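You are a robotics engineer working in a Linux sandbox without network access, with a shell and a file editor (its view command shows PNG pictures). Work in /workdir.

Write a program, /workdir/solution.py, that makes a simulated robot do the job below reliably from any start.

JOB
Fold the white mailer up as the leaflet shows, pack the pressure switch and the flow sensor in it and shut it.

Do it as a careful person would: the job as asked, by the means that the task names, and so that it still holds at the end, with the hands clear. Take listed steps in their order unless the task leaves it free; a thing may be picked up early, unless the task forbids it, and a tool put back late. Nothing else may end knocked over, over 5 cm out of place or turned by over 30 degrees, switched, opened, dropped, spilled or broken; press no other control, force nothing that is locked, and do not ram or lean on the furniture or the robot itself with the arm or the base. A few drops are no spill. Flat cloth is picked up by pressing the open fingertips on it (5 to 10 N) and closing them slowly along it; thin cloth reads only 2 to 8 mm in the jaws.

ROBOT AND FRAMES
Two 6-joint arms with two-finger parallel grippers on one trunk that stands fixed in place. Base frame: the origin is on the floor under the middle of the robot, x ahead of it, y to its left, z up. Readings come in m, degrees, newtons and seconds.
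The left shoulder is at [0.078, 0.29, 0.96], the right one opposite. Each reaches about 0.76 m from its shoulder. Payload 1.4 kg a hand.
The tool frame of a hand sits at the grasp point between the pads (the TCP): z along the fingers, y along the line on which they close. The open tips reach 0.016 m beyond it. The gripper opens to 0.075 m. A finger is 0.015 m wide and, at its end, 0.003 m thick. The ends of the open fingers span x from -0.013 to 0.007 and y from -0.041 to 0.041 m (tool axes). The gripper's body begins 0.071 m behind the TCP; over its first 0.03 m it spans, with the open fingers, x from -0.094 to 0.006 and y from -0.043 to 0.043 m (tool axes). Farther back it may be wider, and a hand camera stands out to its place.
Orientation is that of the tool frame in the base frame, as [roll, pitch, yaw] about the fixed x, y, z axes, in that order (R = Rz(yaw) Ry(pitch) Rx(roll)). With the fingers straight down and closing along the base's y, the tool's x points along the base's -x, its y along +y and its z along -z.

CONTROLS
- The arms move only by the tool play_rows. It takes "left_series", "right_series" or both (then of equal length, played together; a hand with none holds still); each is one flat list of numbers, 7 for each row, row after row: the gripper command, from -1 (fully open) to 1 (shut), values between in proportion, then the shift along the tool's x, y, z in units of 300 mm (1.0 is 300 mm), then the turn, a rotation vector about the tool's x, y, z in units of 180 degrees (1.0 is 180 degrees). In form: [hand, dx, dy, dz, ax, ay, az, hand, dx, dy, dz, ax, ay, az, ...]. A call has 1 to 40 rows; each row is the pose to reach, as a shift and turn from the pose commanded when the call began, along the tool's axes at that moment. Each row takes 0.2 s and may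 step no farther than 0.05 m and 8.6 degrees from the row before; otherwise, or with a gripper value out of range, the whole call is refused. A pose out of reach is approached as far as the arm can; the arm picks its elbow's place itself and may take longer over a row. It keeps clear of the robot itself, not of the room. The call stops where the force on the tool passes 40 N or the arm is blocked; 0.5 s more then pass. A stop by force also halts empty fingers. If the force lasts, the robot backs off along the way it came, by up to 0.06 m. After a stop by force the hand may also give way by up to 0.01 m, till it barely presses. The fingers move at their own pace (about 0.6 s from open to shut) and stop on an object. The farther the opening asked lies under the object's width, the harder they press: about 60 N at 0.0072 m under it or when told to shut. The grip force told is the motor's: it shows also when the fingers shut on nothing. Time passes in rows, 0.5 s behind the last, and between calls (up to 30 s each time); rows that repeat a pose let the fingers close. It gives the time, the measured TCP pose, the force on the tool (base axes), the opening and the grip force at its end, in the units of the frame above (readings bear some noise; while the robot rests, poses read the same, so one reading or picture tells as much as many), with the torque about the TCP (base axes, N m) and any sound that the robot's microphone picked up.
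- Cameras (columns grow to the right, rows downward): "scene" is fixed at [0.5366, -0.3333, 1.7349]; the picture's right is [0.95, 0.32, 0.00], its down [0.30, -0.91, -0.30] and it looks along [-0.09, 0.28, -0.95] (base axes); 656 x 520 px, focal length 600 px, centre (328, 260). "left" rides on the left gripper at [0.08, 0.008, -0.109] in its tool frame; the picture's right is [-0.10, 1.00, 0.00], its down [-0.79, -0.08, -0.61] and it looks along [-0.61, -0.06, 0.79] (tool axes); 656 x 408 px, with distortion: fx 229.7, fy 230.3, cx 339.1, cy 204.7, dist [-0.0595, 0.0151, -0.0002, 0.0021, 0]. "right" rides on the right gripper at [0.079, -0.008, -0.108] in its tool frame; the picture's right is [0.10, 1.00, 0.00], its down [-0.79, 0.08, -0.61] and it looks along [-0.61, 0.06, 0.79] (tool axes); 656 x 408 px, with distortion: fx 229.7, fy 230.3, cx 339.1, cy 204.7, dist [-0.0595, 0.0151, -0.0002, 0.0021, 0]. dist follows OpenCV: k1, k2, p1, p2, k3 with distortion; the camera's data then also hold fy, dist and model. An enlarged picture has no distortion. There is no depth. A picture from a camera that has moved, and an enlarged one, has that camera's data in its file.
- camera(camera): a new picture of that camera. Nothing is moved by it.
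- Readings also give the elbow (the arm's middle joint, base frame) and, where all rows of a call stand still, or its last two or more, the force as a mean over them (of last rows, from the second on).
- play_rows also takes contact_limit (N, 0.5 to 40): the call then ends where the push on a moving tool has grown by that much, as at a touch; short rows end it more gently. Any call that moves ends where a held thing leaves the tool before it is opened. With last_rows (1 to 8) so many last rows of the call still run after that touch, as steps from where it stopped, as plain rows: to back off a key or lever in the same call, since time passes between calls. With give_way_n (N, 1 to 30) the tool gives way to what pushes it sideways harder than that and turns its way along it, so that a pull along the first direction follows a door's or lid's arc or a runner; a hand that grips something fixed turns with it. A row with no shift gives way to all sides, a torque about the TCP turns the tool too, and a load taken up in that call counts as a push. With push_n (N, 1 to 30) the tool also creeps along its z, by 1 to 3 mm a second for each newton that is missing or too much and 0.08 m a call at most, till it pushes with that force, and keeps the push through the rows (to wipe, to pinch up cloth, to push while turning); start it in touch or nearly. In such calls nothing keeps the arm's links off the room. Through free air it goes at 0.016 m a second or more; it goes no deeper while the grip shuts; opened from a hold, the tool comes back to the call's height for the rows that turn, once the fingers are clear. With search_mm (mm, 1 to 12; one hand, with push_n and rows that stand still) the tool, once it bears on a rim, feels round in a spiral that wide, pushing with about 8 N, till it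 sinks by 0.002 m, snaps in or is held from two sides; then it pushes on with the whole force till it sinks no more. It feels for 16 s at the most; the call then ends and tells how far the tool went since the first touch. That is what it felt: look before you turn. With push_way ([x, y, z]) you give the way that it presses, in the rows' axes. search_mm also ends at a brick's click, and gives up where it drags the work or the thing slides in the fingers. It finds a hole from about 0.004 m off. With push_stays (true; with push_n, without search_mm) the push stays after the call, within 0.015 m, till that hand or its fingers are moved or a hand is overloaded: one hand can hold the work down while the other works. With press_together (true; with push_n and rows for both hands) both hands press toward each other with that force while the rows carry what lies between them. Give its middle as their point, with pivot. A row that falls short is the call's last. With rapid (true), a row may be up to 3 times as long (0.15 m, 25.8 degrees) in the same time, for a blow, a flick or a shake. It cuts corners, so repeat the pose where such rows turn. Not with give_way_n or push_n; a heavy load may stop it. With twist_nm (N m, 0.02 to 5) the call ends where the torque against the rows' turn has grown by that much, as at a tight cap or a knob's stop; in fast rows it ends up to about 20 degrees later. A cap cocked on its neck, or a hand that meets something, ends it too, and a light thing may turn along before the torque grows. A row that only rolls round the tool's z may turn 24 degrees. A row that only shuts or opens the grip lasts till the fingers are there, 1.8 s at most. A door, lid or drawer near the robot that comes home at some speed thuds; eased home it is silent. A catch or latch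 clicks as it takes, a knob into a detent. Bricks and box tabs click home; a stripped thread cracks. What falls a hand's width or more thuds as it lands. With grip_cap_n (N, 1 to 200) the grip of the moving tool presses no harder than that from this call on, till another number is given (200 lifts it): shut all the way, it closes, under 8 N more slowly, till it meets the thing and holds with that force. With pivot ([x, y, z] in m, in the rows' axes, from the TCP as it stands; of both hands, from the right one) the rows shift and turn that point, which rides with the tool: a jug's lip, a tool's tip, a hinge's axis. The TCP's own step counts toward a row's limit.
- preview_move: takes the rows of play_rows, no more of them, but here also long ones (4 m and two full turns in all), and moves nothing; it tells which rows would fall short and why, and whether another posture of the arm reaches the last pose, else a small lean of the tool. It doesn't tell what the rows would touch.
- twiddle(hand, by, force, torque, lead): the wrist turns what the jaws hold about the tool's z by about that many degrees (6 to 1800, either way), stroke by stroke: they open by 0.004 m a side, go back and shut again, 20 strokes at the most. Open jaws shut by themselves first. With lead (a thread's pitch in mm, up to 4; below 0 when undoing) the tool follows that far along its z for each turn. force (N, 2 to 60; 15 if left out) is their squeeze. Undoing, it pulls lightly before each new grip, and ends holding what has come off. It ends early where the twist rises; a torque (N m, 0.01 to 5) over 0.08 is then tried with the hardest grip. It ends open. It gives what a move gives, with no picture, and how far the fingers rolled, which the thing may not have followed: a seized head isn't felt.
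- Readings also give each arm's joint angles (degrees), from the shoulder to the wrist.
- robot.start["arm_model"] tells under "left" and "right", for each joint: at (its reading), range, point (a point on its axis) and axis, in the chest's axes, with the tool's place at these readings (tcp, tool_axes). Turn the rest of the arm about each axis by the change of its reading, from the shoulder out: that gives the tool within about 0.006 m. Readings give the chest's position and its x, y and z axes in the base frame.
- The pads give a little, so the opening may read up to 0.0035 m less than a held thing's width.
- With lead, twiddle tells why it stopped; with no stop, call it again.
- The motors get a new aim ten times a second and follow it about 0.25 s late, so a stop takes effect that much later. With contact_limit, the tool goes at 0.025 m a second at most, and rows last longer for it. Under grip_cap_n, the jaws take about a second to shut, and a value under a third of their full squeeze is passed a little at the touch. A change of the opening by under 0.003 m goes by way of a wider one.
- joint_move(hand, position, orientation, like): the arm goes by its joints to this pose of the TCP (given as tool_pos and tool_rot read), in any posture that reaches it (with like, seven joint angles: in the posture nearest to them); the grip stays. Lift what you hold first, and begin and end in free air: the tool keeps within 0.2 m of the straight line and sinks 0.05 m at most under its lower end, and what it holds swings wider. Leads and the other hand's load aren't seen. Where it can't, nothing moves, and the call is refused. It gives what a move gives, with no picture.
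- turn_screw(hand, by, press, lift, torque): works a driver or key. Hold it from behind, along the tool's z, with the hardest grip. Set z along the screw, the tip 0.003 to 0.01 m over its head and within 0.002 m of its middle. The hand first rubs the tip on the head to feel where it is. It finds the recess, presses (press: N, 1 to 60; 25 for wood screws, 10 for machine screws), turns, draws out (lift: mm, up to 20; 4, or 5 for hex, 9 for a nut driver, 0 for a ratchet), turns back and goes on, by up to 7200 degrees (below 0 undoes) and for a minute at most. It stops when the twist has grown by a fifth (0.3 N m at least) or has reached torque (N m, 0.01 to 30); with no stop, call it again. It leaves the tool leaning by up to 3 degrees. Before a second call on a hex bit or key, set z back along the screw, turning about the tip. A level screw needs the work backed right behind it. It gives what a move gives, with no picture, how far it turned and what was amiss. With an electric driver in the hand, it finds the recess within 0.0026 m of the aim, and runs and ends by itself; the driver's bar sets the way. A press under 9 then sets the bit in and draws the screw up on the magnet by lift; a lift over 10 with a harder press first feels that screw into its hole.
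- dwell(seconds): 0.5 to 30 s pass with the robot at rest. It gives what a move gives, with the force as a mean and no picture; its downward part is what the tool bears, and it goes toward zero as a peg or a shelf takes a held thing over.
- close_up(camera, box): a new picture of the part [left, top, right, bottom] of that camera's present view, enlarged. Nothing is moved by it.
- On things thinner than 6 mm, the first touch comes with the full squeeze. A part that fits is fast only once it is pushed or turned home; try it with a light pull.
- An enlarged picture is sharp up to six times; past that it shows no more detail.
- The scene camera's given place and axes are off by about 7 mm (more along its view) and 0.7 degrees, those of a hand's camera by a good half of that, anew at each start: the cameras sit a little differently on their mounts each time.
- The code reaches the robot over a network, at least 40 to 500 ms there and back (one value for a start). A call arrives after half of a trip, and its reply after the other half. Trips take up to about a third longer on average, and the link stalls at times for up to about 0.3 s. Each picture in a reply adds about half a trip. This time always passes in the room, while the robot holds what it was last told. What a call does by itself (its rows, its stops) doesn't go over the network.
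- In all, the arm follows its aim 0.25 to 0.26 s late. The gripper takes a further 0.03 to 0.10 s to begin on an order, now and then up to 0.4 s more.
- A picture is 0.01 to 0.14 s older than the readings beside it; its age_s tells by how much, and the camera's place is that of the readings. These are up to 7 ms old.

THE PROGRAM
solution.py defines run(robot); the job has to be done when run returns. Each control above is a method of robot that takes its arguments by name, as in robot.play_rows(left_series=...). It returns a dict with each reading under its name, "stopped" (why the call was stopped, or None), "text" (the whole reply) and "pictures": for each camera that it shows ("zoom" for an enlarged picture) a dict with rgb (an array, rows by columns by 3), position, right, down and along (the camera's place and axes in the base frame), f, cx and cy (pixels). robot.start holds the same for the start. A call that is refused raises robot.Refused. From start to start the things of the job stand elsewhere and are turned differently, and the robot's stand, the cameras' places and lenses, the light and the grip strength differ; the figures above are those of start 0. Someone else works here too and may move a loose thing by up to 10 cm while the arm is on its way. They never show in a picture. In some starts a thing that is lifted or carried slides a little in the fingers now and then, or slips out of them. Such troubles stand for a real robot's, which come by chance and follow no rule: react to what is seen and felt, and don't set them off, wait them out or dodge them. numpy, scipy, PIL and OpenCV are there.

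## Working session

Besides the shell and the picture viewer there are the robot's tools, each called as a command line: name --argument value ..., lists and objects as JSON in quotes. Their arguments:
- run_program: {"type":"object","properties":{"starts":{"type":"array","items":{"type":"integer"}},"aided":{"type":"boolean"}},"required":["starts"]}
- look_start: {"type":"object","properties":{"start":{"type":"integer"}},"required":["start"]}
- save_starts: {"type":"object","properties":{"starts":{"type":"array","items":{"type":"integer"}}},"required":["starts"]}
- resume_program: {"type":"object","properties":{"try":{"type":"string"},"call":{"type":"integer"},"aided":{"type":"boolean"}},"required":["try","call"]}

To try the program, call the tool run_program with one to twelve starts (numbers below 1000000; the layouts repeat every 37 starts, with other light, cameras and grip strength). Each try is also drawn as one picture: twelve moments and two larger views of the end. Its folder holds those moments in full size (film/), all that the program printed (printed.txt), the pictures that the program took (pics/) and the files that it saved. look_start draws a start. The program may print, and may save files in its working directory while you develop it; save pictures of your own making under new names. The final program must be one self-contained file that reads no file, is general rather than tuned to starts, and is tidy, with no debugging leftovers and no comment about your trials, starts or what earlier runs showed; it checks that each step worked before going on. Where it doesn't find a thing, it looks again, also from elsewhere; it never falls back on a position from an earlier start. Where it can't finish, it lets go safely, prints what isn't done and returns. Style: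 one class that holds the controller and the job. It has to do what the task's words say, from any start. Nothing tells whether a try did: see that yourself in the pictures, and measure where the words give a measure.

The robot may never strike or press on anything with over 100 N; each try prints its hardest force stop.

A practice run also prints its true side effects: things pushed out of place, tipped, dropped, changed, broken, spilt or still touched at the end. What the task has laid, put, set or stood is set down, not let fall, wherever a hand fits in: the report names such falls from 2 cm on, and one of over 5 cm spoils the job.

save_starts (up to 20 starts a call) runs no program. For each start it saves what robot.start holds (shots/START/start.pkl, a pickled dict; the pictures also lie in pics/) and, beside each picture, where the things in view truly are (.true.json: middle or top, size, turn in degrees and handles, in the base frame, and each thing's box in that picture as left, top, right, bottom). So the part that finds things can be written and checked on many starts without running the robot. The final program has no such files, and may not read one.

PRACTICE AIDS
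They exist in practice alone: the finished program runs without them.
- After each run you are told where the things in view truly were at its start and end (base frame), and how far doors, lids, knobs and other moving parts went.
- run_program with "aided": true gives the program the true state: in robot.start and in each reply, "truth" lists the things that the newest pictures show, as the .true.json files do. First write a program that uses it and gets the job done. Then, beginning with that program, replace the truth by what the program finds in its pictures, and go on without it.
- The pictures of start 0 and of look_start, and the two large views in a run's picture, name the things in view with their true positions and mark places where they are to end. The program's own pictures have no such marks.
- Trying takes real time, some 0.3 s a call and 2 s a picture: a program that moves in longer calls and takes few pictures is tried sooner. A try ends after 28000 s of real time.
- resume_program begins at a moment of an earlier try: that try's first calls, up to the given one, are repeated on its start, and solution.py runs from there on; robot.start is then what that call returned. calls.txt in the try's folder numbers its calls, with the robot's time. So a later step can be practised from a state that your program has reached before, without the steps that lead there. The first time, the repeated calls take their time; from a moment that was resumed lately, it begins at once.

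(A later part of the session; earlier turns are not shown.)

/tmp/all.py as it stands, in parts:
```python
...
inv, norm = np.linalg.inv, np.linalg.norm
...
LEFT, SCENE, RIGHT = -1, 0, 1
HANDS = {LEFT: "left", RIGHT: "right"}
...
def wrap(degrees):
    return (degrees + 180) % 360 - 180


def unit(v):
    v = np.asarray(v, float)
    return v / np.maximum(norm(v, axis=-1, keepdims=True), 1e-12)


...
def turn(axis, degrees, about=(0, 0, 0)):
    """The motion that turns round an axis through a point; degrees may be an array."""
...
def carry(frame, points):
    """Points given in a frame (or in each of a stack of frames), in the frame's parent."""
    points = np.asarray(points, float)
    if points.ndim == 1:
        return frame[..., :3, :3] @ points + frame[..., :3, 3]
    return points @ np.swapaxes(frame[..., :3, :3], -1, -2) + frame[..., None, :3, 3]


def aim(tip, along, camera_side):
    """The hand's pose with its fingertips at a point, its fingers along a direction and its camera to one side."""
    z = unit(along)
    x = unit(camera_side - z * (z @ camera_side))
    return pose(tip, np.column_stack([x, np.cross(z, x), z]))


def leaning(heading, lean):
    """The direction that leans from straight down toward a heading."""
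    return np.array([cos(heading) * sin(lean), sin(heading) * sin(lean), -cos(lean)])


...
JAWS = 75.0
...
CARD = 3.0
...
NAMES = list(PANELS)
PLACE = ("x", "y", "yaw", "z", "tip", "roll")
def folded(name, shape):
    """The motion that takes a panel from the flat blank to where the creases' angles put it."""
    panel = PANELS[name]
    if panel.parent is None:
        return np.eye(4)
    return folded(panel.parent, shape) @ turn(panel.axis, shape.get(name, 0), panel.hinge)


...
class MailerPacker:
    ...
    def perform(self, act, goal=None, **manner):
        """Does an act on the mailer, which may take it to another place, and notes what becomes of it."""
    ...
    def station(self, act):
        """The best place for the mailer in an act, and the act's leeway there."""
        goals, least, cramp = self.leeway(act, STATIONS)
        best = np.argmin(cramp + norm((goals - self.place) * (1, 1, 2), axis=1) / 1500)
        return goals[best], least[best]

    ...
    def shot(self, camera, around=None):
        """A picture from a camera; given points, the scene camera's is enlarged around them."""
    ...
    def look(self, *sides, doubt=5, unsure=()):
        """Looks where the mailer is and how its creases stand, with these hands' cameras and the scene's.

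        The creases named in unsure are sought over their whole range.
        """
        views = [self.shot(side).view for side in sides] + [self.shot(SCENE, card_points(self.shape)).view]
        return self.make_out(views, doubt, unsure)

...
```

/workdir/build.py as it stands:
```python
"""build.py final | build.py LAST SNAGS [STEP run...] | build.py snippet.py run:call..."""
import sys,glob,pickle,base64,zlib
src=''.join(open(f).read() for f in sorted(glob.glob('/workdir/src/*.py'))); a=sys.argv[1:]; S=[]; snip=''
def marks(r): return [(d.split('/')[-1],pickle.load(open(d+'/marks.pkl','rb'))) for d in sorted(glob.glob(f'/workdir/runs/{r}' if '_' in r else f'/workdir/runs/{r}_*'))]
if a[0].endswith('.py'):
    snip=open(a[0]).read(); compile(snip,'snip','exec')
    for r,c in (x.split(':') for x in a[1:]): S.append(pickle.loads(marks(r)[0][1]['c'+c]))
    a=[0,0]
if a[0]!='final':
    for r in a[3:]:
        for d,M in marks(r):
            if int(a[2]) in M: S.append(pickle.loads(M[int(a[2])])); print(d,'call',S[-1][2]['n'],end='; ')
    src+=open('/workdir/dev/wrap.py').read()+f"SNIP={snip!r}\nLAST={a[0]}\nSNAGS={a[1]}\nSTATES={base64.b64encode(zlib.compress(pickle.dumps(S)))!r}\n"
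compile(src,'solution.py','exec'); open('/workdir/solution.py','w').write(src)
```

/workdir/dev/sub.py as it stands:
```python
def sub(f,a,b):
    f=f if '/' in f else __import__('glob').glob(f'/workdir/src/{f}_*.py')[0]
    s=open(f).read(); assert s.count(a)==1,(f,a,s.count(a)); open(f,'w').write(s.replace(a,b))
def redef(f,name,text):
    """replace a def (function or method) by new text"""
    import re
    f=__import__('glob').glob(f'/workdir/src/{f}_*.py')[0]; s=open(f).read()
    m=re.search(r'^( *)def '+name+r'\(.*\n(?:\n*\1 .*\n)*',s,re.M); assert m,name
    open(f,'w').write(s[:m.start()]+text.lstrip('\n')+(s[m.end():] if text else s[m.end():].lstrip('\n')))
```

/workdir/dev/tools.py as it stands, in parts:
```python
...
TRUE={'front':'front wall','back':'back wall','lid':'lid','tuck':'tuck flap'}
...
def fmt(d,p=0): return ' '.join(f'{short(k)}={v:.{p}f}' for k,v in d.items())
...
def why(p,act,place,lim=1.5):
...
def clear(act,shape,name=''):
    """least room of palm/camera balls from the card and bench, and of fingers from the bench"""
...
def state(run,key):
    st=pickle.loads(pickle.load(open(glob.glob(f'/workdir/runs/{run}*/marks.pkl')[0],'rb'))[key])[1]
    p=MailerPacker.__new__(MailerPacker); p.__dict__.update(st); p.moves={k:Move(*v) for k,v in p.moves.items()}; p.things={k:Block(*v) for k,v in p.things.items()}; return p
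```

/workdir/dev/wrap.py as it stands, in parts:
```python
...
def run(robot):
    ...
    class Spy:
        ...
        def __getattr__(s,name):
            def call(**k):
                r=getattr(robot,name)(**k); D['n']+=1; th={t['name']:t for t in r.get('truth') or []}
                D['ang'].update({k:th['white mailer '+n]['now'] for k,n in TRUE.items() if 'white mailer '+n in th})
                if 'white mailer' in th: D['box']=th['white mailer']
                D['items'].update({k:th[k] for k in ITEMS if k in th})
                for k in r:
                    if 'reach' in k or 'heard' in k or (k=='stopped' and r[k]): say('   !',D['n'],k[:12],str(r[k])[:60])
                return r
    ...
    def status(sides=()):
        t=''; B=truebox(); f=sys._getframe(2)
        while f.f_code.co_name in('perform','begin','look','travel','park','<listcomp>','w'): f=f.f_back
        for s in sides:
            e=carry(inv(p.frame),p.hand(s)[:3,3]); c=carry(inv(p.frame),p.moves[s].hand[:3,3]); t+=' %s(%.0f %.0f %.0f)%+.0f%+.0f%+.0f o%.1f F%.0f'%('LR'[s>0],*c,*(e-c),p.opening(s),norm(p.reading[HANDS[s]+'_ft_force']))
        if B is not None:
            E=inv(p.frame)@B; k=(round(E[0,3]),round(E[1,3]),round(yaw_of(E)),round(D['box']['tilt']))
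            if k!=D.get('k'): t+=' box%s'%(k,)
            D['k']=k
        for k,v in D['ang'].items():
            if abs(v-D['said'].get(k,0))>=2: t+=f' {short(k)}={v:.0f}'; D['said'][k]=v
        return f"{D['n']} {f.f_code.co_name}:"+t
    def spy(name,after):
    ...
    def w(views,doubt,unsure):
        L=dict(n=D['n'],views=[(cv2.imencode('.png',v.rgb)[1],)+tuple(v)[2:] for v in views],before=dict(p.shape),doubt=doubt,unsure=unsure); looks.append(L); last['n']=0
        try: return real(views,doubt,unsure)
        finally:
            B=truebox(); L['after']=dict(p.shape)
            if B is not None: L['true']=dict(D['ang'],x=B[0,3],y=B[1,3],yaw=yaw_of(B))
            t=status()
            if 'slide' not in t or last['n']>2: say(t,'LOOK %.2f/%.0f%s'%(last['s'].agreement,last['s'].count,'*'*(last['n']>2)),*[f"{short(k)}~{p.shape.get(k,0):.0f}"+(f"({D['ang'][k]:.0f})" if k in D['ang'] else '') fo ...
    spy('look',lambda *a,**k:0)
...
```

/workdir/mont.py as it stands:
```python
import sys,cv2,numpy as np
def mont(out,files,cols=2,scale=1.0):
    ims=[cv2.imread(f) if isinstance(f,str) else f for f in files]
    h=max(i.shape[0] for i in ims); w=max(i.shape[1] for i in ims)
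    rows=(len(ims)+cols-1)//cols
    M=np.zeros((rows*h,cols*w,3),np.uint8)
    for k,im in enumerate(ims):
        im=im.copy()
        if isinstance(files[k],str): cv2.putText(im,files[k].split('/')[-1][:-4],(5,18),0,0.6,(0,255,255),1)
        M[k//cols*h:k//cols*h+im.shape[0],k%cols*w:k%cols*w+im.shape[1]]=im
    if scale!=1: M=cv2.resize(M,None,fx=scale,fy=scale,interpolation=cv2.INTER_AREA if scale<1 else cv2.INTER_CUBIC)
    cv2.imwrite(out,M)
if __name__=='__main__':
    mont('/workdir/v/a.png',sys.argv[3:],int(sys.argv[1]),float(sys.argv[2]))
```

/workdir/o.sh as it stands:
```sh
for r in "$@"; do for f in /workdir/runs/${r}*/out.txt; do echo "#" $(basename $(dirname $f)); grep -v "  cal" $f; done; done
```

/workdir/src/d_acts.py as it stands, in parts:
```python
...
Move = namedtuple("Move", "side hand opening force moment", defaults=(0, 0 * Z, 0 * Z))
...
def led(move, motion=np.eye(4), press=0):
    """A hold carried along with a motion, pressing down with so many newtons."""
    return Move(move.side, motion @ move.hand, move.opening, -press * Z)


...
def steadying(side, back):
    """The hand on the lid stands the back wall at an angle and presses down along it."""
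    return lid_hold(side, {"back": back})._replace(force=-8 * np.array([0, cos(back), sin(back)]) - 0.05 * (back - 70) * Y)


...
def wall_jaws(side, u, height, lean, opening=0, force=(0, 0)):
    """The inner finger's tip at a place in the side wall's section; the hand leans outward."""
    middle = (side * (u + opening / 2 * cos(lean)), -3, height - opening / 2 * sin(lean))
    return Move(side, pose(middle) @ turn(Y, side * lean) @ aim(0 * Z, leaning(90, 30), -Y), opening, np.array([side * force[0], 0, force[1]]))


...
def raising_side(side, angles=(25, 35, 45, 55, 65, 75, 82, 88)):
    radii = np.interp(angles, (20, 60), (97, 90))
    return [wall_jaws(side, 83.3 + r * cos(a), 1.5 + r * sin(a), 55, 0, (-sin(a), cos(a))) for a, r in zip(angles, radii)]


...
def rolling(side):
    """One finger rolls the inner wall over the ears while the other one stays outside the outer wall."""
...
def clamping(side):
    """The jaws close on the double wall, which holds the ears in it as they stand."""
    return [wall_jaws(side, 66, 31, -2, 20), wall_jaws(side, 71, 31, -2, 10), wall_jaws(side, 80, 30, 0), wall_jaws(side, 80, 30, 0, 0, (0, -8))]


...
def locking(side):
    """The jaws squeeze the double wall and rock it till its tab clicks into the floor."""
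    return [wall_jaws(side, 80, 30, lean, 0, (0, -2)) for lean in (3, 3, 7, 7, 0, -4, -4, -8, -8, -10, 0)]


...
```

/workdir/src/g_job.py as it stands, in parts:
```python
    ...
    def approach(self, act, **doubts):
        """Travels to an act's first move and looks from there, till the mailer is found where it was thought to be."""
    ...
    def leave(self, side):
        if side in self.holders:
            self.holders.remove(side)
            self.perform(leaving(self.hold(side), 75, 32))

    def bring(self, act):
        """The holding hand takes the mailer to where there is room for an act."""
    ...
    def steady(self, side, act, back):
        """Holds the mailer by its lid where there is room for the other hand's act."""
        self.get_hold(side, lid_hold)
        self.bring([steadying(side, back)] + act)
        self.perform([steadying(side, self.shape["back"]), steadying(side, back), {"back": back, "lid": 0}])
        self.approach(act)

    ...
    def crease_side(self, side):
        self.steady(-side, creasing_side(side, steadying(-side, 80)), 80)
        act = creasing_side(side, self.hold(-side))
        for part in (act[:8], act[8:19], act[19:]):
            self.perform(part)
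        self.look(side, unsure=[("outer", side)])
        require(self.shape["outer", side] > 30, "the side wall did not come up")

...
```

```bash
cd /workdir && python3 - <<'E'
exec(open('dev/sub.py').read())
redef('d','flattening_ear','''
def squaring(side, shape):
    """Two fingertips bear on the top edges of a side's ears and draw them together, which stands the front and back walls upright."""
    square = {"front": 95, "back": 95, ("front ear", side): 90, ("back ear", side): 90}

    def fingers(share, height, press):
        now = {name: shape[name] + share * (angle - shape[name]) for name, angle in square.items()}
        front, back = (carry(folded((ear, side), now), (side * 117, v, CARD / 2)) for ear, v in (("front ear", -94.4), ("back ear", 94.4)))
        across = unit(back - front)
        hand = aim((front + back) / 2 + height * Z, across * across[2] - Z, side * np.cross(across, Z))
        return Move(side, hand, min(JAWS, norm(back - front) - 3), -press * Z)

    return ([fingers(0, 55, 0), fingers(0, 12, 0), fingers(0, 4, 0), fingers(0, 0, 2), fingers(0, 0, 5)]
            + [fingers(share, 0, 5 + 3 * share) for share in np.linspace(0, 1, 7)[1:]] + [fingers(1, 0, 12)])
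''')
E
cat > x.py <<'E'
p.crease_side(LEFT)
def whole(): return squaring(RIGHT,p.shape)+raising_side(LEFT,(40,55,70,82,88))+rolling(LEFT)+clamping(LEFT)+locking(LEFT)
p.bring(whole()); p.leave(RIGHT)
p.approach(whole(),unsure=["front","back"])
a=squaring(RIGHT,p.shape)
for part in (a[:5],a[5:7],a[7:9],a[9:11],a[11:]): p.perform(part)
p.shape.update({"front":90,"back":90,("front ear",1):90,("back ear",1):90})
p.look(*HANDS)
E
python3 build.py x.py 070:149
```

```text
(no output)
```

resume_program --try "070_start3" --call 149 --aided true

```text
start 3: the program ran to its end; ended at 356 s after 9 calls; force stops 0; side effects: mailer lid is still touched; mailer right dust is still touched; picture: runs/071_start3/film.png
truly, at the start (base frame, m): white mailer middle [0.473, -0.019, 0.741], turned 45.0 degrees; pressure switch middle [0.598, -0.169, 0.754], turned 173.0 degrees; white mailer inside top [0.47, -0.017, 0.743], turned 45.0 degrees; flow sensor middle [0.579, -0.257, 0.754], turned 163.0 degrees; mailer leaflet middle [0.592, 0.355, 0.873], turned -39.0 degrees; white mailer right lid wing middle [0.426, 0.156, 0.741], turned to 0.0 degrees (shut 90.0, open 0.0); white mailer tuck flap middle [0.31, 0.142, 0.741], turned to -0.0 degrees (shut 90.0, open 0.0); white mailer lid middle [0.362, 0.091, 0.741], turned to -0.0 degrees (shut 90.0, open 0.0); white mailer right back ear middle [0.49, 0.108, 0.741], turned to 0.0 degrees (shut 90.0, open 0.0)
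truly, at the end (base frame, m): white mailer middle [0.37, -0.034, 0.742], turned -105.0 degrees; pressure switch middle [0.598, -0.169, 0.754], turned 173.0 degrees; white mailer inside top [0.374, -0.035, 0.743], turned -105.0 degrees; flow sensor middle [0.579, -0.257, 0.754], turned 163.0 degrees; white mailer right lid wing middle [0.417, -0.142, 0.845], turned to 0.4 degrees (shut 90.0, open 0.0); white mailer left inner wall middle [0.405, 0.097, 0.812], turned to 1.4 degrees (shut 90.0, open 0.0); white mailer lid middle [0.441, -0.053, 0.844], turned to 2.1 degrees (shut 90.0, open 0.0); white mailer tuck flap middle [0.454, -0.057, 0.916], turned to 0.3 degrees (shut 90.0, open 0.0); white mailer left wall top middle [0.402, 0.084, 0.785], turned to 14.5 degrees (shut 90.0, open 0.0); white mailer right back ear middle [0.382, -0.126, 0.772], turned to 76.1 degrees (shut 90.0, open 0.0); white mailer back wall middle [0.426, -0.049, 0.768], turned to 76.8 degrees (shut 90.0, open 0.0); white mailer right inner wall middle [0.332, -0.171, 0.807], turned to 1.3 degrees (shut 90.0, open 0.0); white mailer right wall top middle [0.337, -0.155, 0.782], turned to 12.8 degrees (shut 90.0, open 0.0); white mailer left outer wall middle [0.397, 0.064, 0.762], turned to 47.6 degrees (shut 90.0, open 0.0); white mailer right outer wall middle [0.342, -0.134, 0.76], turned to 43.1 degrees (shut 90.0, open 0.0); white mailer left lid wing middle [0.465, 0.035, 0.845], turned to 0.0 degrees (shut 90.0, open 0.0)
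truly, parts that move: white mailer right lid wing turns from 90 (shut) to 0 (open) degrees: 0 at the start, 0 to 0.4 on the way, 0.4 at the end; white mailer tuck flap turns from 90 (shut) to 0 (open) degrees: -0 at the start, -0 to 0.4 on the way, 0.3 at the end; white mailer lid turns from 90 (shut) to 0 (open) degrees: -0 at the start, -0 to 4.2 on the way, 2.1 at the end; white mailer right back ear turns from 90 (shut) to 0 (open) degrees: 0 at the start, -1.2 to 148 on the way, 76.1 at the end; white mailer left lid wing turns from 90 (shut) to 0 (open) degrees: 0.3 at the start, 0 to 0.3 on the way, 0 at the end; white mailer left back ear turns from 90 (shut) to 0 (open) degrees: -0 at the start, -0 to 151.8 on the way, 130.3 at the end; white mailer back wall turns from 90 (shut) to 0 (open) degrees: 67.5 at the start, 67.5 to 80 on the way, 76.8 at the end; white mailer left outer wall turns from 90 (shut) to 0 (open) degrees: 0.6 at the start, 0.6 to 97.1 on the way, 47.6 at the end
```

```bash
cd /workdir && sh o.sh 071; ls runs/071*/pics | tail -8
```

```text
# 071_start3
150 steady: R(56 70 108)+0-2+0 o1.9 F11 box(-1, -5, 1, 0)
153 approach: box(0, -1, 1, 0) outR=43 LOOK 0.85/660 outR~48(43) topR~5(13) inR~5(1)
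154 crease_side: L(-178 -3 30)-1-0-1 o0.0 F4 R(56 74 108)-0-2+0 o1.9 F8 box(0, -1, 1, 2) back=78 outL=15 topL=8 inL=7
155 crease_side: L(-50 -3 85)-4-1-1 o0.0 F3 box(0, -1, 1, 0) feL=107 beL=130 outL=97 topL=35 inL=11
156 crease_side: L(-190 -3 100)-0+0-3 o0.0 F2 outL=48 topL=14 inL=1
158 crease_side: box(1, 0, 1, 0) LOOK 0.84/674 feL~74(107) beL~78(130) topL~5(14) inL~5(1) topR~5(13) inR~5(1)
   station 450,-140,-110 -0.6 from 365,-36,-105
158 <module>: L(-189 -1 100)-0+0-3 o0.0 F2 R(58 75 108)+0-3+0 o1.9 F8 SNAG there is no room to work
== end t=355 cpu=5
192_left.json
192_left.png
193_zoom.json
193_zoom.png
198_left.json
198_left.png
199_zoom.json
199_zoom.png
```

```bash
cd /workdir && cat > /tmp/t.py <<'E'
exec(open('/workdir/dev/tools.py').read())
p=state('071','c158'); print(fmt(p.shape))
for side in HANDS:
    sq=squaring(-side,p.shape); w=raising_side(side,(40,55,70,82,88))+rolling(side)+clamping(side)+locking(side)
    for n,act in (('sq',sq),('w',w),('both',sq+w)):
        g,l=p.station([{}]+act); print(side,n,g,round(l,1)); why(p,act,g)
    clear(sq,p.shape)
E
python3 /tmp/t.py
```

```text
x=365 y=-36 yaw=-105 z=0 back=77 tip=0 front=66 lid=2 beR=76 feR=72 outR=45 topR=5 inR=5 beL=78 feL=74 outL=51 topL=5 inL=5
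-1 sq [ 380.  -32. -102.] 3.9
[ 380.  -32. -102.] {}
-1 w [ 370.  -32. -102.] 3.1
[ 370.  -32. -102.] {}
-1 both [ 450. -128. -110.] -0.6
[ 450. -128. -110.] {'arms': (-2.1, 40)}
 card 159@10 bench 124@10 fingers 47@10
1 sq [360.  16. -78.] 5.1
[360.  16. -78.] {}
1 w [400. -44. -82.] 3.9
[400. -44. -82.] {}
1 both [510. 112. -66.] -0.3
[510. 112. -66.] {'arms': (-1.7, 40)}
 card 272@10 bench 124@10 fingers 47@10
```

```bash
cd /workdir && python3 - <<'E'
exec(open('dev/sub.py').read())
sub('d','def squaring(side, shape):','def squaring(side, shape, lean=14):')
sub('d','''side * np.cross(across, Z))
        return''','''side * np.cross(across, Z)) @ turn(Y, -lean)
        return''')
E
cat > /tmp/t.py <<'E'
exec(open('/workdir/dev/tools.py').read())
p=state('071','c158')
print(squaring(1,p.shape)[-1].hand)
for lean in (8,14,20):
  for side in HANDS:
    sq=squaring(-side,p.shape,lean); w=raising_side(side,(40,55,70,82,88))+rolling(side)+clamping(side)
    for n,act in (('clamp',sq+w),('lock',sq+w+locking(side))):
        g,l=p.station([{}]+act); print(lean,side,n,round(l,1),end=' '); why(p,act,g)
E
python3 /tmp/t.py
```

```text
[[ 1.   0.  -0.2 80. ]
 [ 0.  -1.   0.   0. ]
 [-0.2  0.  -1.  41. ]
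 [ 0.   0.   0.   1. ]]
8 -1 clamp 2.2 [390. -44. -94.] {'arms': (1.0, 28)}
8 -1 lock 1.5 [ 460.  -92. -102.] {'arms': (-0.2, 40)}
8 1 clamp 2.3 [420.  -8. -90.] {'arms': (1.2, 27)}
8 1 lock 1.6 [490.  40. -82.] {'arms': (-0.1, 40)}
14 -1 clamp 3.4 [ 380.  -32. -102.] {}
14 -1 lock 2.4 [380. -44. -98.] {'arms': (0.5, 40)}
14 1 clamp 3.4 [400. -44. -86.] {}
14 1 lock 2.3 [400. -20. -86.] {'arms': (0.5, 40)}
20 -1 clamp 3.3 [ 380.  -44. -106.] {}
20 -1 lock 3.1 [ 370.  -32. -102.] {}
20 1 clamp 4.0 [400. -44. -86.] {}
20 1 lock 3.3 [400. -32. -86.] {}
```

```bash
cd /workdir && sed -i 1d x.py && python3 build.py x.py 071:158
```

```text
(no output)
```

resume_program --try "071_start3" --call 158 --aided true

```text
start 3: the program ran to its end; ended at 375 s after 13 calls; force stops 0; side effects: mailer right front ear is still touched; picture: runs/072_start3/film.png
truly, at the start (base frame, m): white mailer middle [0.473, -0.019, 0.741], turned 45.0 degrees; pressure switch middle [0.598, -0.169, 0.754], turned 173.0 degrees; white mailer inside top [0.47, -0.017, 0.743], turned 45.0 degrees; flow sensor middle [0.579, -0.257, 0.754], turned 163.0 degrees; mailer leaflet middle [0.592, 0.355, 0.873], turned -39.0 degrees; white mailer right lid wing middle [0.426, 0.156, 0.741], turned to 0.0 degrees (shut 90.0, open 0.0); white mailer tuck flap middle [0.31, 0.142, 0.741], turned to -0.0 degrees (shut 90.0, open 0.0); white mailer lid middle [0.362, 0.091, 0.741], turned to -0.0 degrees (shut 90.0, open 0.0); white mailer right back ear middle [0.49, 0.108, 0.741], turned to 0.0 degrees (shut 90.0, open 0.0)
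truly, at the end (base frame, m): white mailer middle [0.367, -0.035, 0.741], turned -109.0 degrees; pressure switch middle [0.598, -0.169, 0.754], turned 173.0 degrees; flow sensor middle [0.579, -0.257, 0.754], turned 163.0 degrees; white mailer right outer wall middle [0.333, -0.135, 0.758], turned to 35.4 degrees (shut 90.0, open 0.0); white mailer right wall top middle [0.325, -0.158, 0.776], turned to 12.6 degrees (shut 90.0, open 0.0); white mailer right front ear middle [0.302, -0.106, 0.772], turned to 68.4 degrees (shut 90.0, open 0.0); white mailer right back ear middle [0.379, -0.131, 0.774], turned to 70.1 degrees (shut 90.0, open 0.0); white mailer right inner wall middle [0.319, -0.177, 0.799], turned to 1.2 degrees (shut 90.0, open 0.0); white mailer left inner wall middle [0.412, 0.096, 0.81], turned to 1.3 degrees (shut 90.0, open 0.0); white mailer left wall top middle [0.407, 0.082, 0.784], turned to 14.3 degrees (shut 90.0, open 0.0); white mailer right lid wing middle [0.424, -0.151, 0.839], turned to 0.4 degrees (shut 90.0, open 0.0); white mailer front wall middle [0.311, -0.016, 0.768], turned to 73.5 degrees (shut 90.0, open 0.0); white mailer back wall middle [0.426, -0.055, 0.767], turned to 67.8 degrees (shut 90.0, open 0.0); white mailer left outer wall middle [0.4, 0.062, 0.761], turned to 45.8 degrees (shut 90.0, open 0.0); white mailer left front ear middle [0.359, 0.059, 0.773], turned to 73.4 degrees (shut 90.0, open 0.0); white mailer lid middle [0.454, -0.064, 0.839], turned to 0.1 degrees (shut 90.0, open 0.0)
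truly, parts that move: white mailer right lid wing turns from 90 (shut) to 0 (open) degrees: 0 at the start, 0 to 0.4 on the way, 0.4 at the end; white mailer tuck flap turns from 90 (shut) to 0 (open) degrees: -0 at the start, -0 to 0.3 on the way, 0.3 at the end; white mailer lid turns from 90 (shut) to 0 (open) degrees: -0 at the start, -0 to 2.6 on the way, 0.1 at the end; white mailer right back ear turns from 90 (shut) to 0 (open) degrees: 0 at the start, 0 to 76.2 on the way, 70.1 at the end; white mailer left front ear turns from 90 (shut) to 0 (open) degrees: 73.5 at the start, 73.4 to 107.4 on the way, 73.4 at the end; white mailer left back ear turns from 90 (shut) to 0 (open) degrees: 78.3 at the start, 78.3 to 130.3 on the way, 78.3 at the end; white mailer left outer wall turns from 90 (shut) to 0 (open) degrees: 0.7 at the start, 0.7 to 97.1 on the way, 45.8 at the end; white mailer left wall top turns from 90 (shut) to 0 (open) degrees: 1.2 at the start, 1.2 to 35 on the way, 14.3 at the end
```

```bash
cd /workdir && sh o.sh 072; python3 mont.py 2 1 $(ls runs/072*/pics/*.png | tail -4)
```

```text
# 072_start3
159 leave: R(119 83 151)+1+1-2 o31.9 F1 box(3, -2, -2, 0) feL=74 beL=78
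162 approach: box(0, -1, 0, 0) LOOK 0.89/636 back~69(77) topL~5(14) inL~5(1) topR~5(13) inR~5(1)
163 <module>: R(90 -1 55)+3-2+1 o67.0 F9 box(0, -1, 0, 1) back=71 beR=74
164 <module>: R(86 -1 52)+7-4+1 o49.2 F11 box(-1, -1, -1, 1) back=75 beR=71 feR=70
165 <module>: R(83 -0 47)+13-4+1 o32.4 F15 box(-1, -1, -1, 3) back=77 front=74 outR=38
166 <module>: R(80 0 41)+6-4-2 o18.5 F1 box(0, -2, -1, 0) back=68 outR=35
167 <module>: R(80 0 41)+8-7-5 o18.5 F1
171 <module>: box(2, 0, 0, 0) LOOK 0.27/278* front~87(74) back~90(68) lid~10(0) feL~65(73) beL~84(78) topL~5(14) inL~5(1) feR~92(68) beR~87(70) topR~5(13) inR~5(1)
== end t=370 cpu=8
```

View /workdir/v/a.png

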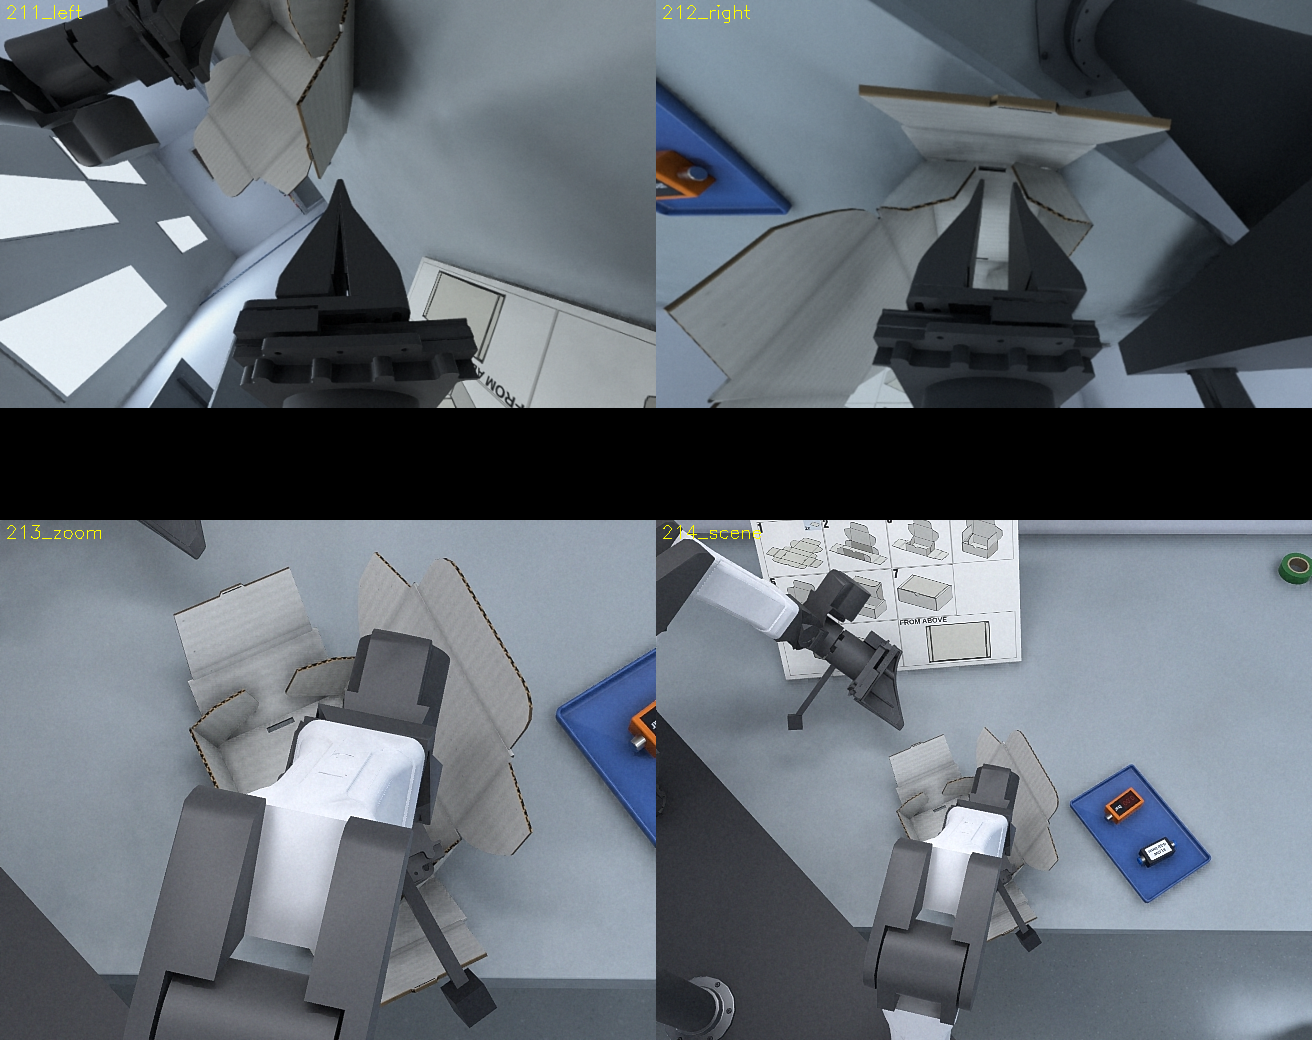

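```bash
cd /workdir && python3 - <<'E'
exec(open('dev/sub.py').read())
redef('d','squaring','''
def on_ears(side, shape, swing, draw, height=0, press=0):
    """Two fingertips on the top edges of a side's ears, which they have swung in and drawn together by these shares of the way."""
    now = {}
    for wall in ("front", "back"):
        ear = (wall + " ear", side)
        now.update({wall: shape[wall] + draw * (95 - shape[wall]), ear: shape[ear] + swing * (100 - shape[ear])})
    front, back = (carry(folded((ear, side), now), (side * 115, v, CARD / 2)) for ear, v in (("front ear", -95.5), ("back ear", 95.5)))
    across = unit(back - front)
    hand = aim((front + back) / 2 + height * Z, across * across[2] - Z, side * np.cross(across, Z)) @ turn(Y, -12)
    return Move(side, hand, min(JAWS, norm(back - front) - 3), -press * Z)


def catching_ears(side, shape):
    return [on_ears(side, shape, *numbers) for numbers in ((0, 0, 55), (0, 0, 12), (0, 0, 4), (0, 0, 0, 2), (0, 0, 0, 3),
                                                           (0.3, 0, 0, 3), (0.7, 0, 0, 3), (1, 0, 0, 3), (1, 0, 0, 5))]


def squaring(side, shape):
    """Drawing the ears together and down stands the front and back walls upright."""
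    return [on_ears(side, shape, 1, draw, 0, 5 + 3 * draw) for draw in np.linspace(0, 1, 7)[1:]] + [on_ears(side, shape, 1, 1, 0, 10)]
''')
E
cat > x.py <<'E'
a=catching_ears(RIGHT,p.shape); b=squaring(RIGHT,p.shape)
for part in (a[:5],a[5:]): p.perform(part)
p.perform([wall_jaws(LEFT,185,55,55)]+raising_side(LEFT,(40,55,65,75,82,88)))
for part in (b[:2],b[2:4],b[4:]): p.perform(part)
p.shot(RIGHT)
r=rolling(LEFT)
for part in (r[:5],r[5:]): p.perform(part)
p.shot(RIGHT)
p.perform(clamping(LEFT),grip=10)
lock=locking(LEFT)
for k in range(0,11,4): p.perform(lock[k:k+4])
p.shot(RIGHT); p.shot(LEFT)
E
python3 build.py x.py 072:162
```

```text
(no output)
```

resume_program --try "072_start3" --call 162 --aided true

```text
start 3: the program ran to its end; ended at 385 s after 16 calls; force stops 0; side effects: none; picture: runs/073_start3/film.png
truly, at the start (base frame, m): white mailer middle [0.473, -0.019, 0.741], turned 45.0 degrees; pressure switch middle [0.598, -0.169, 0.754], turned 173.0 degrees; white mailer inside top [0.47, -0.017, 0.743], turned 45.0 degrees; flow sensor middle [0.579, -0.257, 0.754], turned 163.0 degrees; mailer leaflet middle [0.592, 0.355, 0.873], turned -39.0 degrees; white mailer right lid wing middle [0.426, 0.156, 0.741], turned to 0.0 degrees (shut 90.0, open 0.0); white mailer tuck flap middle [0.31, 0.142, 0.741], turned to -0.0 degrees (shut 90.0, open 0.0); white mailer lid middle [0.362, 0.091, 0.741], turned to -0.0 degrees (shut 90.0, open 0.0); white mailer right back ear middle [0.49, 0.108, 0.741], turned to 0.0 degrees (shut 90.0, open 0.0)
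truly, at the end (base frame, m): white mailer middle [0.358, -0.137, 0.741], turned -96.0 degrees; pressure switch middle [0.598, -0.169, 0.754], turned 173.0 degrees; white mailer inside top [0.362, -0.137, 0.743], turned -96.0 degrees; flow sensor middle [0.579, -0.257, 0.754], turned 163.0 degrees; white mailer left inner wall middle [0.372, -0.002, 0.812], turned to 1.4 degrees (shut 90.0, open 0.0); white mailer front wall middle [0.296, -0.13, 0.766], turned to 66.6 degrees (shut 90.0, open 0.0); white mailer left wall top middle [0.37, -0.015, 0.785], turned to 14.5 degrees (shut 90.0, open 0.0); white mailer left front ear middle [0.325, -0.046, 0.774], turned to 73.3 degrees (shut 90.0, open 0.0); white mailer left outer wall middle [0.368, -0.035, 0.762], turned to 47.7 degrees (shut 90.0, open 0.0); white mailer back wall middle [0.42, -0.143, 0.767], turned to 65.8 degrees (shut 90.0, open 0.0); white mailer left back ear middle [0.408, -0.057, 0.774], turned to 78.1 degrees (shut 90.0, open 0.0); white mailer right front ear middle [0.307, -0.218, 0.774], turned to 72.2 degrees (shut 90.0, open 0.0); white mailer right back ear middle [0.391, -0.226, 0.774], turned to 76.0 degrees (shut 90.0, open 0.0); white mailer lid middle [0.452, -0.146, 0.837], turned to -0.2 degrees (shut 90.0, open 0.0); white mailer left lid wing middle [0.462, -0.055, 0.838], turned to 0.0 degrees (shut 90.0, open 0.0); white mailer right outer wall middle [0.347, -0.24, 0.76], turned to 42.6 degrees (shut 90.0, open 0.0)
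truly, parts that move: white mailer right lid wing turns from 90 (shut) to 0 (open) degrees: 0 at the start, 0 to 0.4 on the way, 0.4 at the end; white mailer tuck flap turns from 90 (shut) to 0 (open) degrees: -0 at the start, -0 to 0.3 on the way, 0.3 at the end; white mailer lid turns from 90 (shut) to 0 (open) degrees: -0 at the start, -0.2 to 2.1 on the way, -0.2 at the end; white mailer right back ear turns from 90 (shut) to 0 (open) degrees: 0 at the start, 0 to 91.1 on the way, 76 at the end; white mailer left inner wall turns from 90 (shut) to 0 (open) degrees: 1.4 at the start, 1.4 to 1.6 on the way, 1.4 at the end; white mailer left wall top turns from 90 (shut) to 0 (open) degrees: 14.5 at the start, 14.4 to 16.4 on the way, 14.5 at the end; white mailer back wall turns from 90 (shut) to 0 (open) degrees: 76.8 at the start, 65.8 to 76.8 on the way, 65.8 at the end; white mailer right inner wall turns from 90 (shut) to 0 (open) degrees: 1.3 at the start, 1.2 to 1.3 on the way, 1.2 at the end
```

```bash
cd /workdir && sh o.sh 073; python3 mont.py 2 1 $(ls runs/073*/pics/*.png | tail -4)
```

```text
# 073_start3
163 <module>: R(89 -1 55)+1-0+2 o72.0 F8 back=68
164 <module>: R(74 -1 55)+8-3+2 o73.0 F11 beR=86 front=64
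165 <module>: L(-86 -3 91)+1-1-1 o0.0 F2 feL=88 beL=88 outL=87
166 <module>: R(74 -1 52)+6-4-0 o53.5 F4 box(3, 1, 1, 0) beR=91 outL=84
167 <module>: R(74 -0 48)+4-3-1 o37.7 F1 box(50, 11, 6, 0) beR=76 feL=74 beL=78 outL=55 front=67
168 <module>: R(74 0 42)+7-5-3 o24.0 F1
170 <module>: L(-69 -3 55)-0-5-4 o48.7 F2 box(83, 17, 11, 0) outL=50
171 <module>: L(-73 -3 29)-0-2+0 o27.6 F3 box(96, 20, 12, 0) back=66
   ! 173 left hand ou row 1 (row 1: the arm would meet the other arm; short by 0.0
173 <module>: L(-80 -3 30)+5-2-0 o21.6 F1 box(99, 21, 12, 0)
174 <module>: L(-80 -3 30)+7+9+5 o0.0 F3 box(100, 21, 12, 0) outL=48
   ! 175 left hand ou row 2 (row 2: the arm would meet the other arm; short by 0.0
175 <module>: L(-80 -3 30)+9+10+8 o0.0 F4
176 <module>: L(-80 -3 30)+6+7+6 o0.0 F2
== end t=385 cpu=1
```

View /workdir/v/a.png

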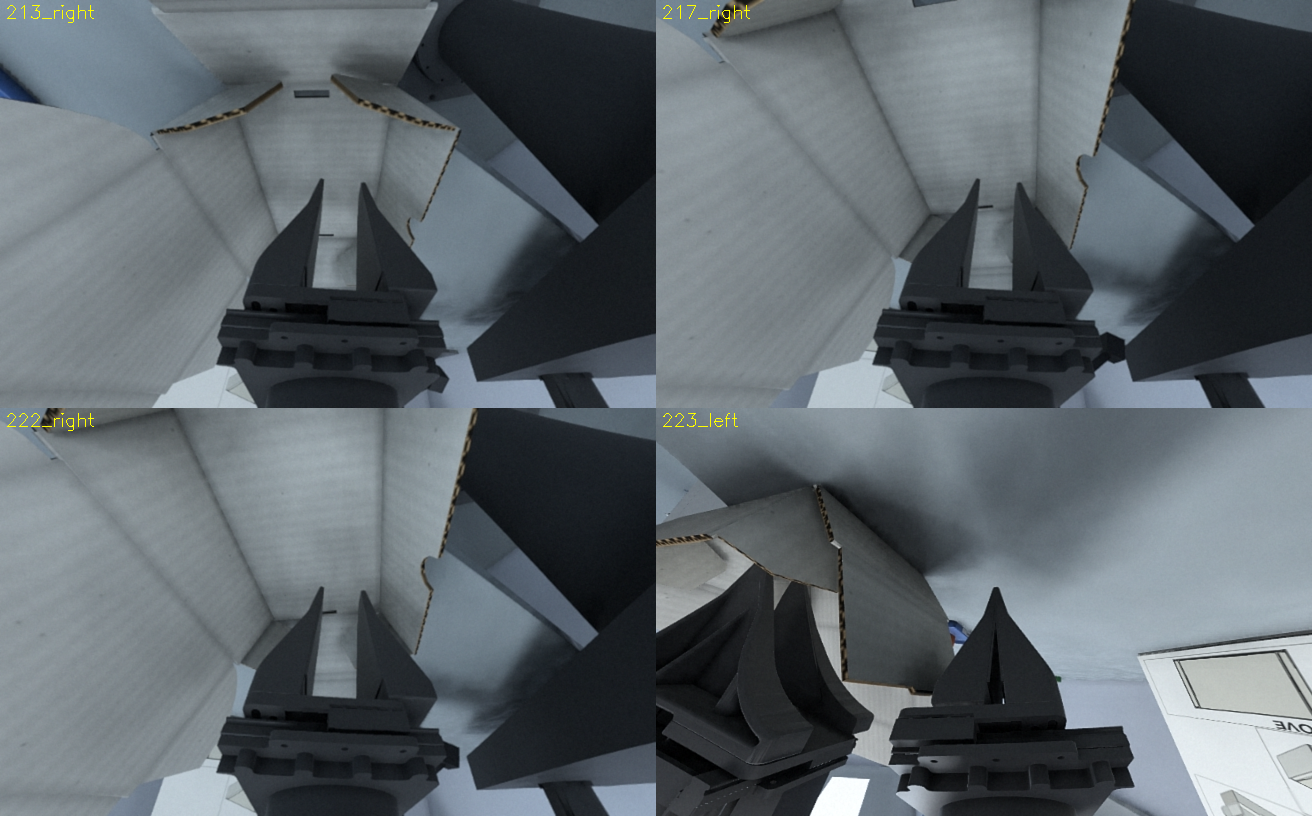

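```bash
cd /workdir && python3 - <<'E'
exec(open('dev/sub.py').read())
redef('d','catching_ears',''); redef('d','on_ears','')
redef('d','squaring','''
def ear_jaws(side, u, v, height, lean, opening=0, force=(0, 0, 0)):
    """Jaws that reach over the front wall and straddle both ears of a side, the outer finger at u."""
    return Move(side, aim((side * (u - opening / 2), v, height), leaning(90, lean), -Y), opening, np.array(force, float))


def straddling_ears(side):
    return [ear_jaws(side, *numbers) for numbers in ((104, -10, 95, 50, 40), (104, 8, 60, 55, 40), (104, 13, 36, 56, 40),
                                                     (80, 13, 34, 56, 30), (80, 13, 27, 56, 14))]


def squaring(side):
    """Lightly shut, the jaws slide on the back ear and draw the front ear along, which stands the front wall upright."""
    return [ear_jaws(side, 79, 13 + 19 * share, 27 - 20 * share, 56 - 5 * share, 0, (0, push, -push))
            for share, push in ((0, 0), (0, 0), (0.2, 3), (0.4, 4), (0.6, 4), (0.8, 4), (1, 4), (1, 4))]
''')
sub('/workdir/dev/wrap.py',"                if 'white mailer' in th:","                if th: D['fresh']={k for k,n in TRUE.items() if 'white mailer '+n in th}\n                if 'white mailer' in th:")
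sub('/workdir/dev/wrap.py','''        return f"{D['n']} {f''','''        t+=''.join(f' {k}?' for k in ('front','back') if k not in D.get('fresh',[k]))
        return f"{D['n']} {f''')
sub('/workdir/dev/wrap.py',"if k in D['ang'] else '') for k in NAMES","if k in D.get('fresh',()) else '') for k in NAMES")
E
cat > /tmp/t.py <<'E'
exec(open('/workdir/dev/tools.py').read())
p=state('071','c158')
for side in HANDS:
    act=[steadying(-side,92)]+straddling_ears(side)+squaring(side)
    g,l=p.station([{}]+act); print(side,round(l,1),end=' '); why(p,act,g)
    clear(act[1:],{k:v for k,v in p.shape.items() if k not in PLACE}|{'back':90})
    act=squaring(side)[-1:]+raising_side(-side,(40,55,70,82,88))+rolling(-side)+clamping(-side)+locking(-side)
    g,l=p.station([{}]+act); print(side,round(l,1),end=' '); why(p,act,g)
E
python3 /tmp/t.py
cat > x.py <<'E'
a=straddling_ears(LEFT); b=squaring(LEFT)
p.steady(RIGHT,[steadying(RIGHT,96)]+a+b,80) if 0 else None
p.bring([steadying(RIGHT,96)]+a+b)
p.perform([steadying(RIGHT,p.shape["back"]),steadying(RIGHT,86),{"back":84}])
p.approach(a)
p.perform(a)
p.perform([steadying(RIGHT,96)])
p.shot(LEFT)
for part in (b[:2],b[2:5],b[5:]): p.perform(part,grip=6)
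p.shot(LEFT)
p.perform([led(b[-1],press=3)]*2)
p.holders.add(LEFT); p.leave(RIGHT)
p.shape.update({"front":90,"back":90,("front ear",-1):90,("back ear",-1):90})
p.look(RIGHT,unsure=["front","back"])
E
python3 build.py x.py 071:158
```

```text
-1 5.2 [ 400.  -32. -106.] {'Ltable': (1.4, 12)}
 card 2@11 bench 7@11 fingers 10@11
-1 1.7 [430. -68. -86.] {'Ltable': (1.4, 0), 'arms': (1.0, 29)}
1 4.2 [410.  28. -94.] {'Rtable': (1.4, 12)}
 card 2@11 bench 7@11 fingers 10@11
1 1.9 [ 460.  -56. -106.] {'Rtable': (1.4, 0), 'arms': (1.2, 29)}
```

resume_program --try "071_start3" --call 158 --aided true

```text
start 3: the program ran to its end; ended at 376 s after 15 calls; force stops 0; side effects: mailer left front ear is still touched; mailer left back ear is still touched; picture: runs/074_start3/film.png
truly, at the start (base frame, m): white mailer middle [0.473, -0.019, 0.741], turned 45.0 degrees; pressure switch middle [0.598, -0.169, 0.754], turned 173.0 degrees; white mailer inside top [0.47, -0.017, 0.743], turned 45.0 degrees; flow sensor middle [0.579, -0.257, 0.754], turned 163.0 degrees; mailer leaflet middle [0.592, 0.355, 0.873], turned -39.0 degrees; white mailer right lid wing middle [0.426, 0.156, 0.741], turned to 0.0 degrees (shut 90.0, open 0.0); white mailer tuck flap middle [0.31, 0.142, 0.741], turned to -0.0 degrees (shut 90.0, open 0.0); white mailer lid middle [0.362, 0.091, 0.741], turned to -0.0 degrees (shut 90.0, open 0.0); white mailer right back ear middle [0.49, 0.108, 0.741], turned to 0.0 degrees (shut 90.0, open 0.0)
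truly, at the end (base frame, m): white mailer middle [0.383, -0.035, 0.742], turned -109.0 degrees; pressure switch middle [0.598, -0.169, 0.754], turned 173.0 degrees; white mailer inside top [0.387, -0.036, 0.743], turned -109.0 degrees; flow sensor middle [0.579, -0.257, 0.754], turned 163.0 degrees; white mailer left back ear middle [0.435, 0.03, 0.766], turned to 94.2 degrees (shut 90.0, open 0.0); white mailer left outer wall middle [0.417, 0.062, 0.762], turned to 46.7 degrees (shut 90.0, open 0.0); white mailer left front ear middle [0.37, 0.051, 0.774], turned to 96.8 degrees (shut 90.0, open 0.0); white mailer left wall top middle [0.424, 0.081, 0.784], turned to 14.4 degrees (shut 90.0, open 0.0); white mailer right lid wing middle [0.396, -0.136, 0.848], turned to 0.9 degrees (shut 90.0, open 0.0); white mailer left inner wall middle [0.428, 0.094, 0.811], turned to 1.4 degrees (shut 90.0, open 0.0); white mailer back wall middle [0.431, -0.051, 0.77], turned to 92.7 degrees (shut 90.0, open 0.0); white mailer left lid wing middle [0.456, 0.037, 0.847], turned to 0.0 degrees (shut 90.0, open 0.0); white mailer right inner wall middle [0.337, -0.17, 0.807], turned to 1.3 degrees (shut 90.0, open 0.0); white mailer front wall middle [0.325, -0.015, 0.767], turned to 68.1 degrees (shut 90.0, open 0.0); white mailer lid middle [0.426, -0.049, 0.847], turned to 1.5 degrees (shut 90.0, open 0.0); white mailer right wall top middle [0.342, -0.154, 0.782], turned to 12.8 degrees (shut 90.0, open 0.0)
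truly, parts that move: white mailer right lid wing turns from 90 (shut) to 0 (open) degrees: 0 at the start, -0.5 to 0.9 on the way, 0.9 at the end; white mailer tuck flap turns from 90 (shut) to 0 (open) degrees: -0 at the start, -0 to 0.3 on the way, 0.3 at the end; white mailer lid turns from 90 (shut) to 0 (open) degrees: -0 at the start, -0 to 6.4 on the way, 1.5 at the end; white mailer right back ear turns from 90 (shut) to 0 (open) degrees: 0 at the start, 0 to 87.8 on the way, 87.8 at the end; white mailer left inner wall turns from 90 (shut) to 0 (open) degrees: 1.4 at the start, 1.4 to 1.4 on the way, 1.4 at the end; white mailer left wall top turns from 90 (shut) to 0 (open) degrees: 14.5 at the start, 14.4 to 14.5 on the way, 14.4 at the end; white mailer back wall turns from 90 (shut) to 0 (open) degrees: 76.8 at the start, 76.8 to 92.8 on the way, 92.7 at the end; white mailer right inner wall turns from 90 (shut) to 0 (open) degrees: 1.3 at the start, 1.3 to 1.3 on the way, 1.3 at the end
```

```bash
cd /workdir && sh o.sh 074; python3 mont.py 2 1 $(ls runs/074*/pics/*.png | tail -4)
```

```text
# 074_start3
159 <module>: R(56 59 110)+0-1+0 o1.9 F11 box(-1, -4, 1, 0) back=82 lid=4 front?
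162 approach: box(2, 1, 0, 0) feL=74 beL=78 front? LOOK 0.83/704 outL~50(47) topL~5(14) inL~5(1) topR~5 inR~5(1)
163 <module>: L(-73 13 27)-1-0+1 o13.9 F1 feL=91 beL=93
164 <module>: R(56 40 109)+1-0+1 o1.9 F9 box(1, 0, -1, 0) back=93 beR=88
166 <module>: L(-79 13 27)-1-1-1 o2.2 F2 box(0, -1, -1, 0) front?
167 <module>: L(-79 24 15)-1+7+8 o2.9 F11 box(1, 15, -3, 0) lid=6 feL=94 front?
168 <module>: L(-79 32 7)+1+7+9 o2.9 F15 box(1, 17, -4, 0) feL=96 front?
170 <module>: L(-79 32 7)+1+7+9 o2.2 F14 front?
171 leave: R(117 36 152)-1+1-1 o32.2 F3 lid=2
173 <module>: box(3, 1, 0, 0) LOOK 0.92/657 outL~50(47) topL~5(14) inL~5(1) beR~82 topR~5(13) inR~5(1)
== end t=375 cpu=2
```

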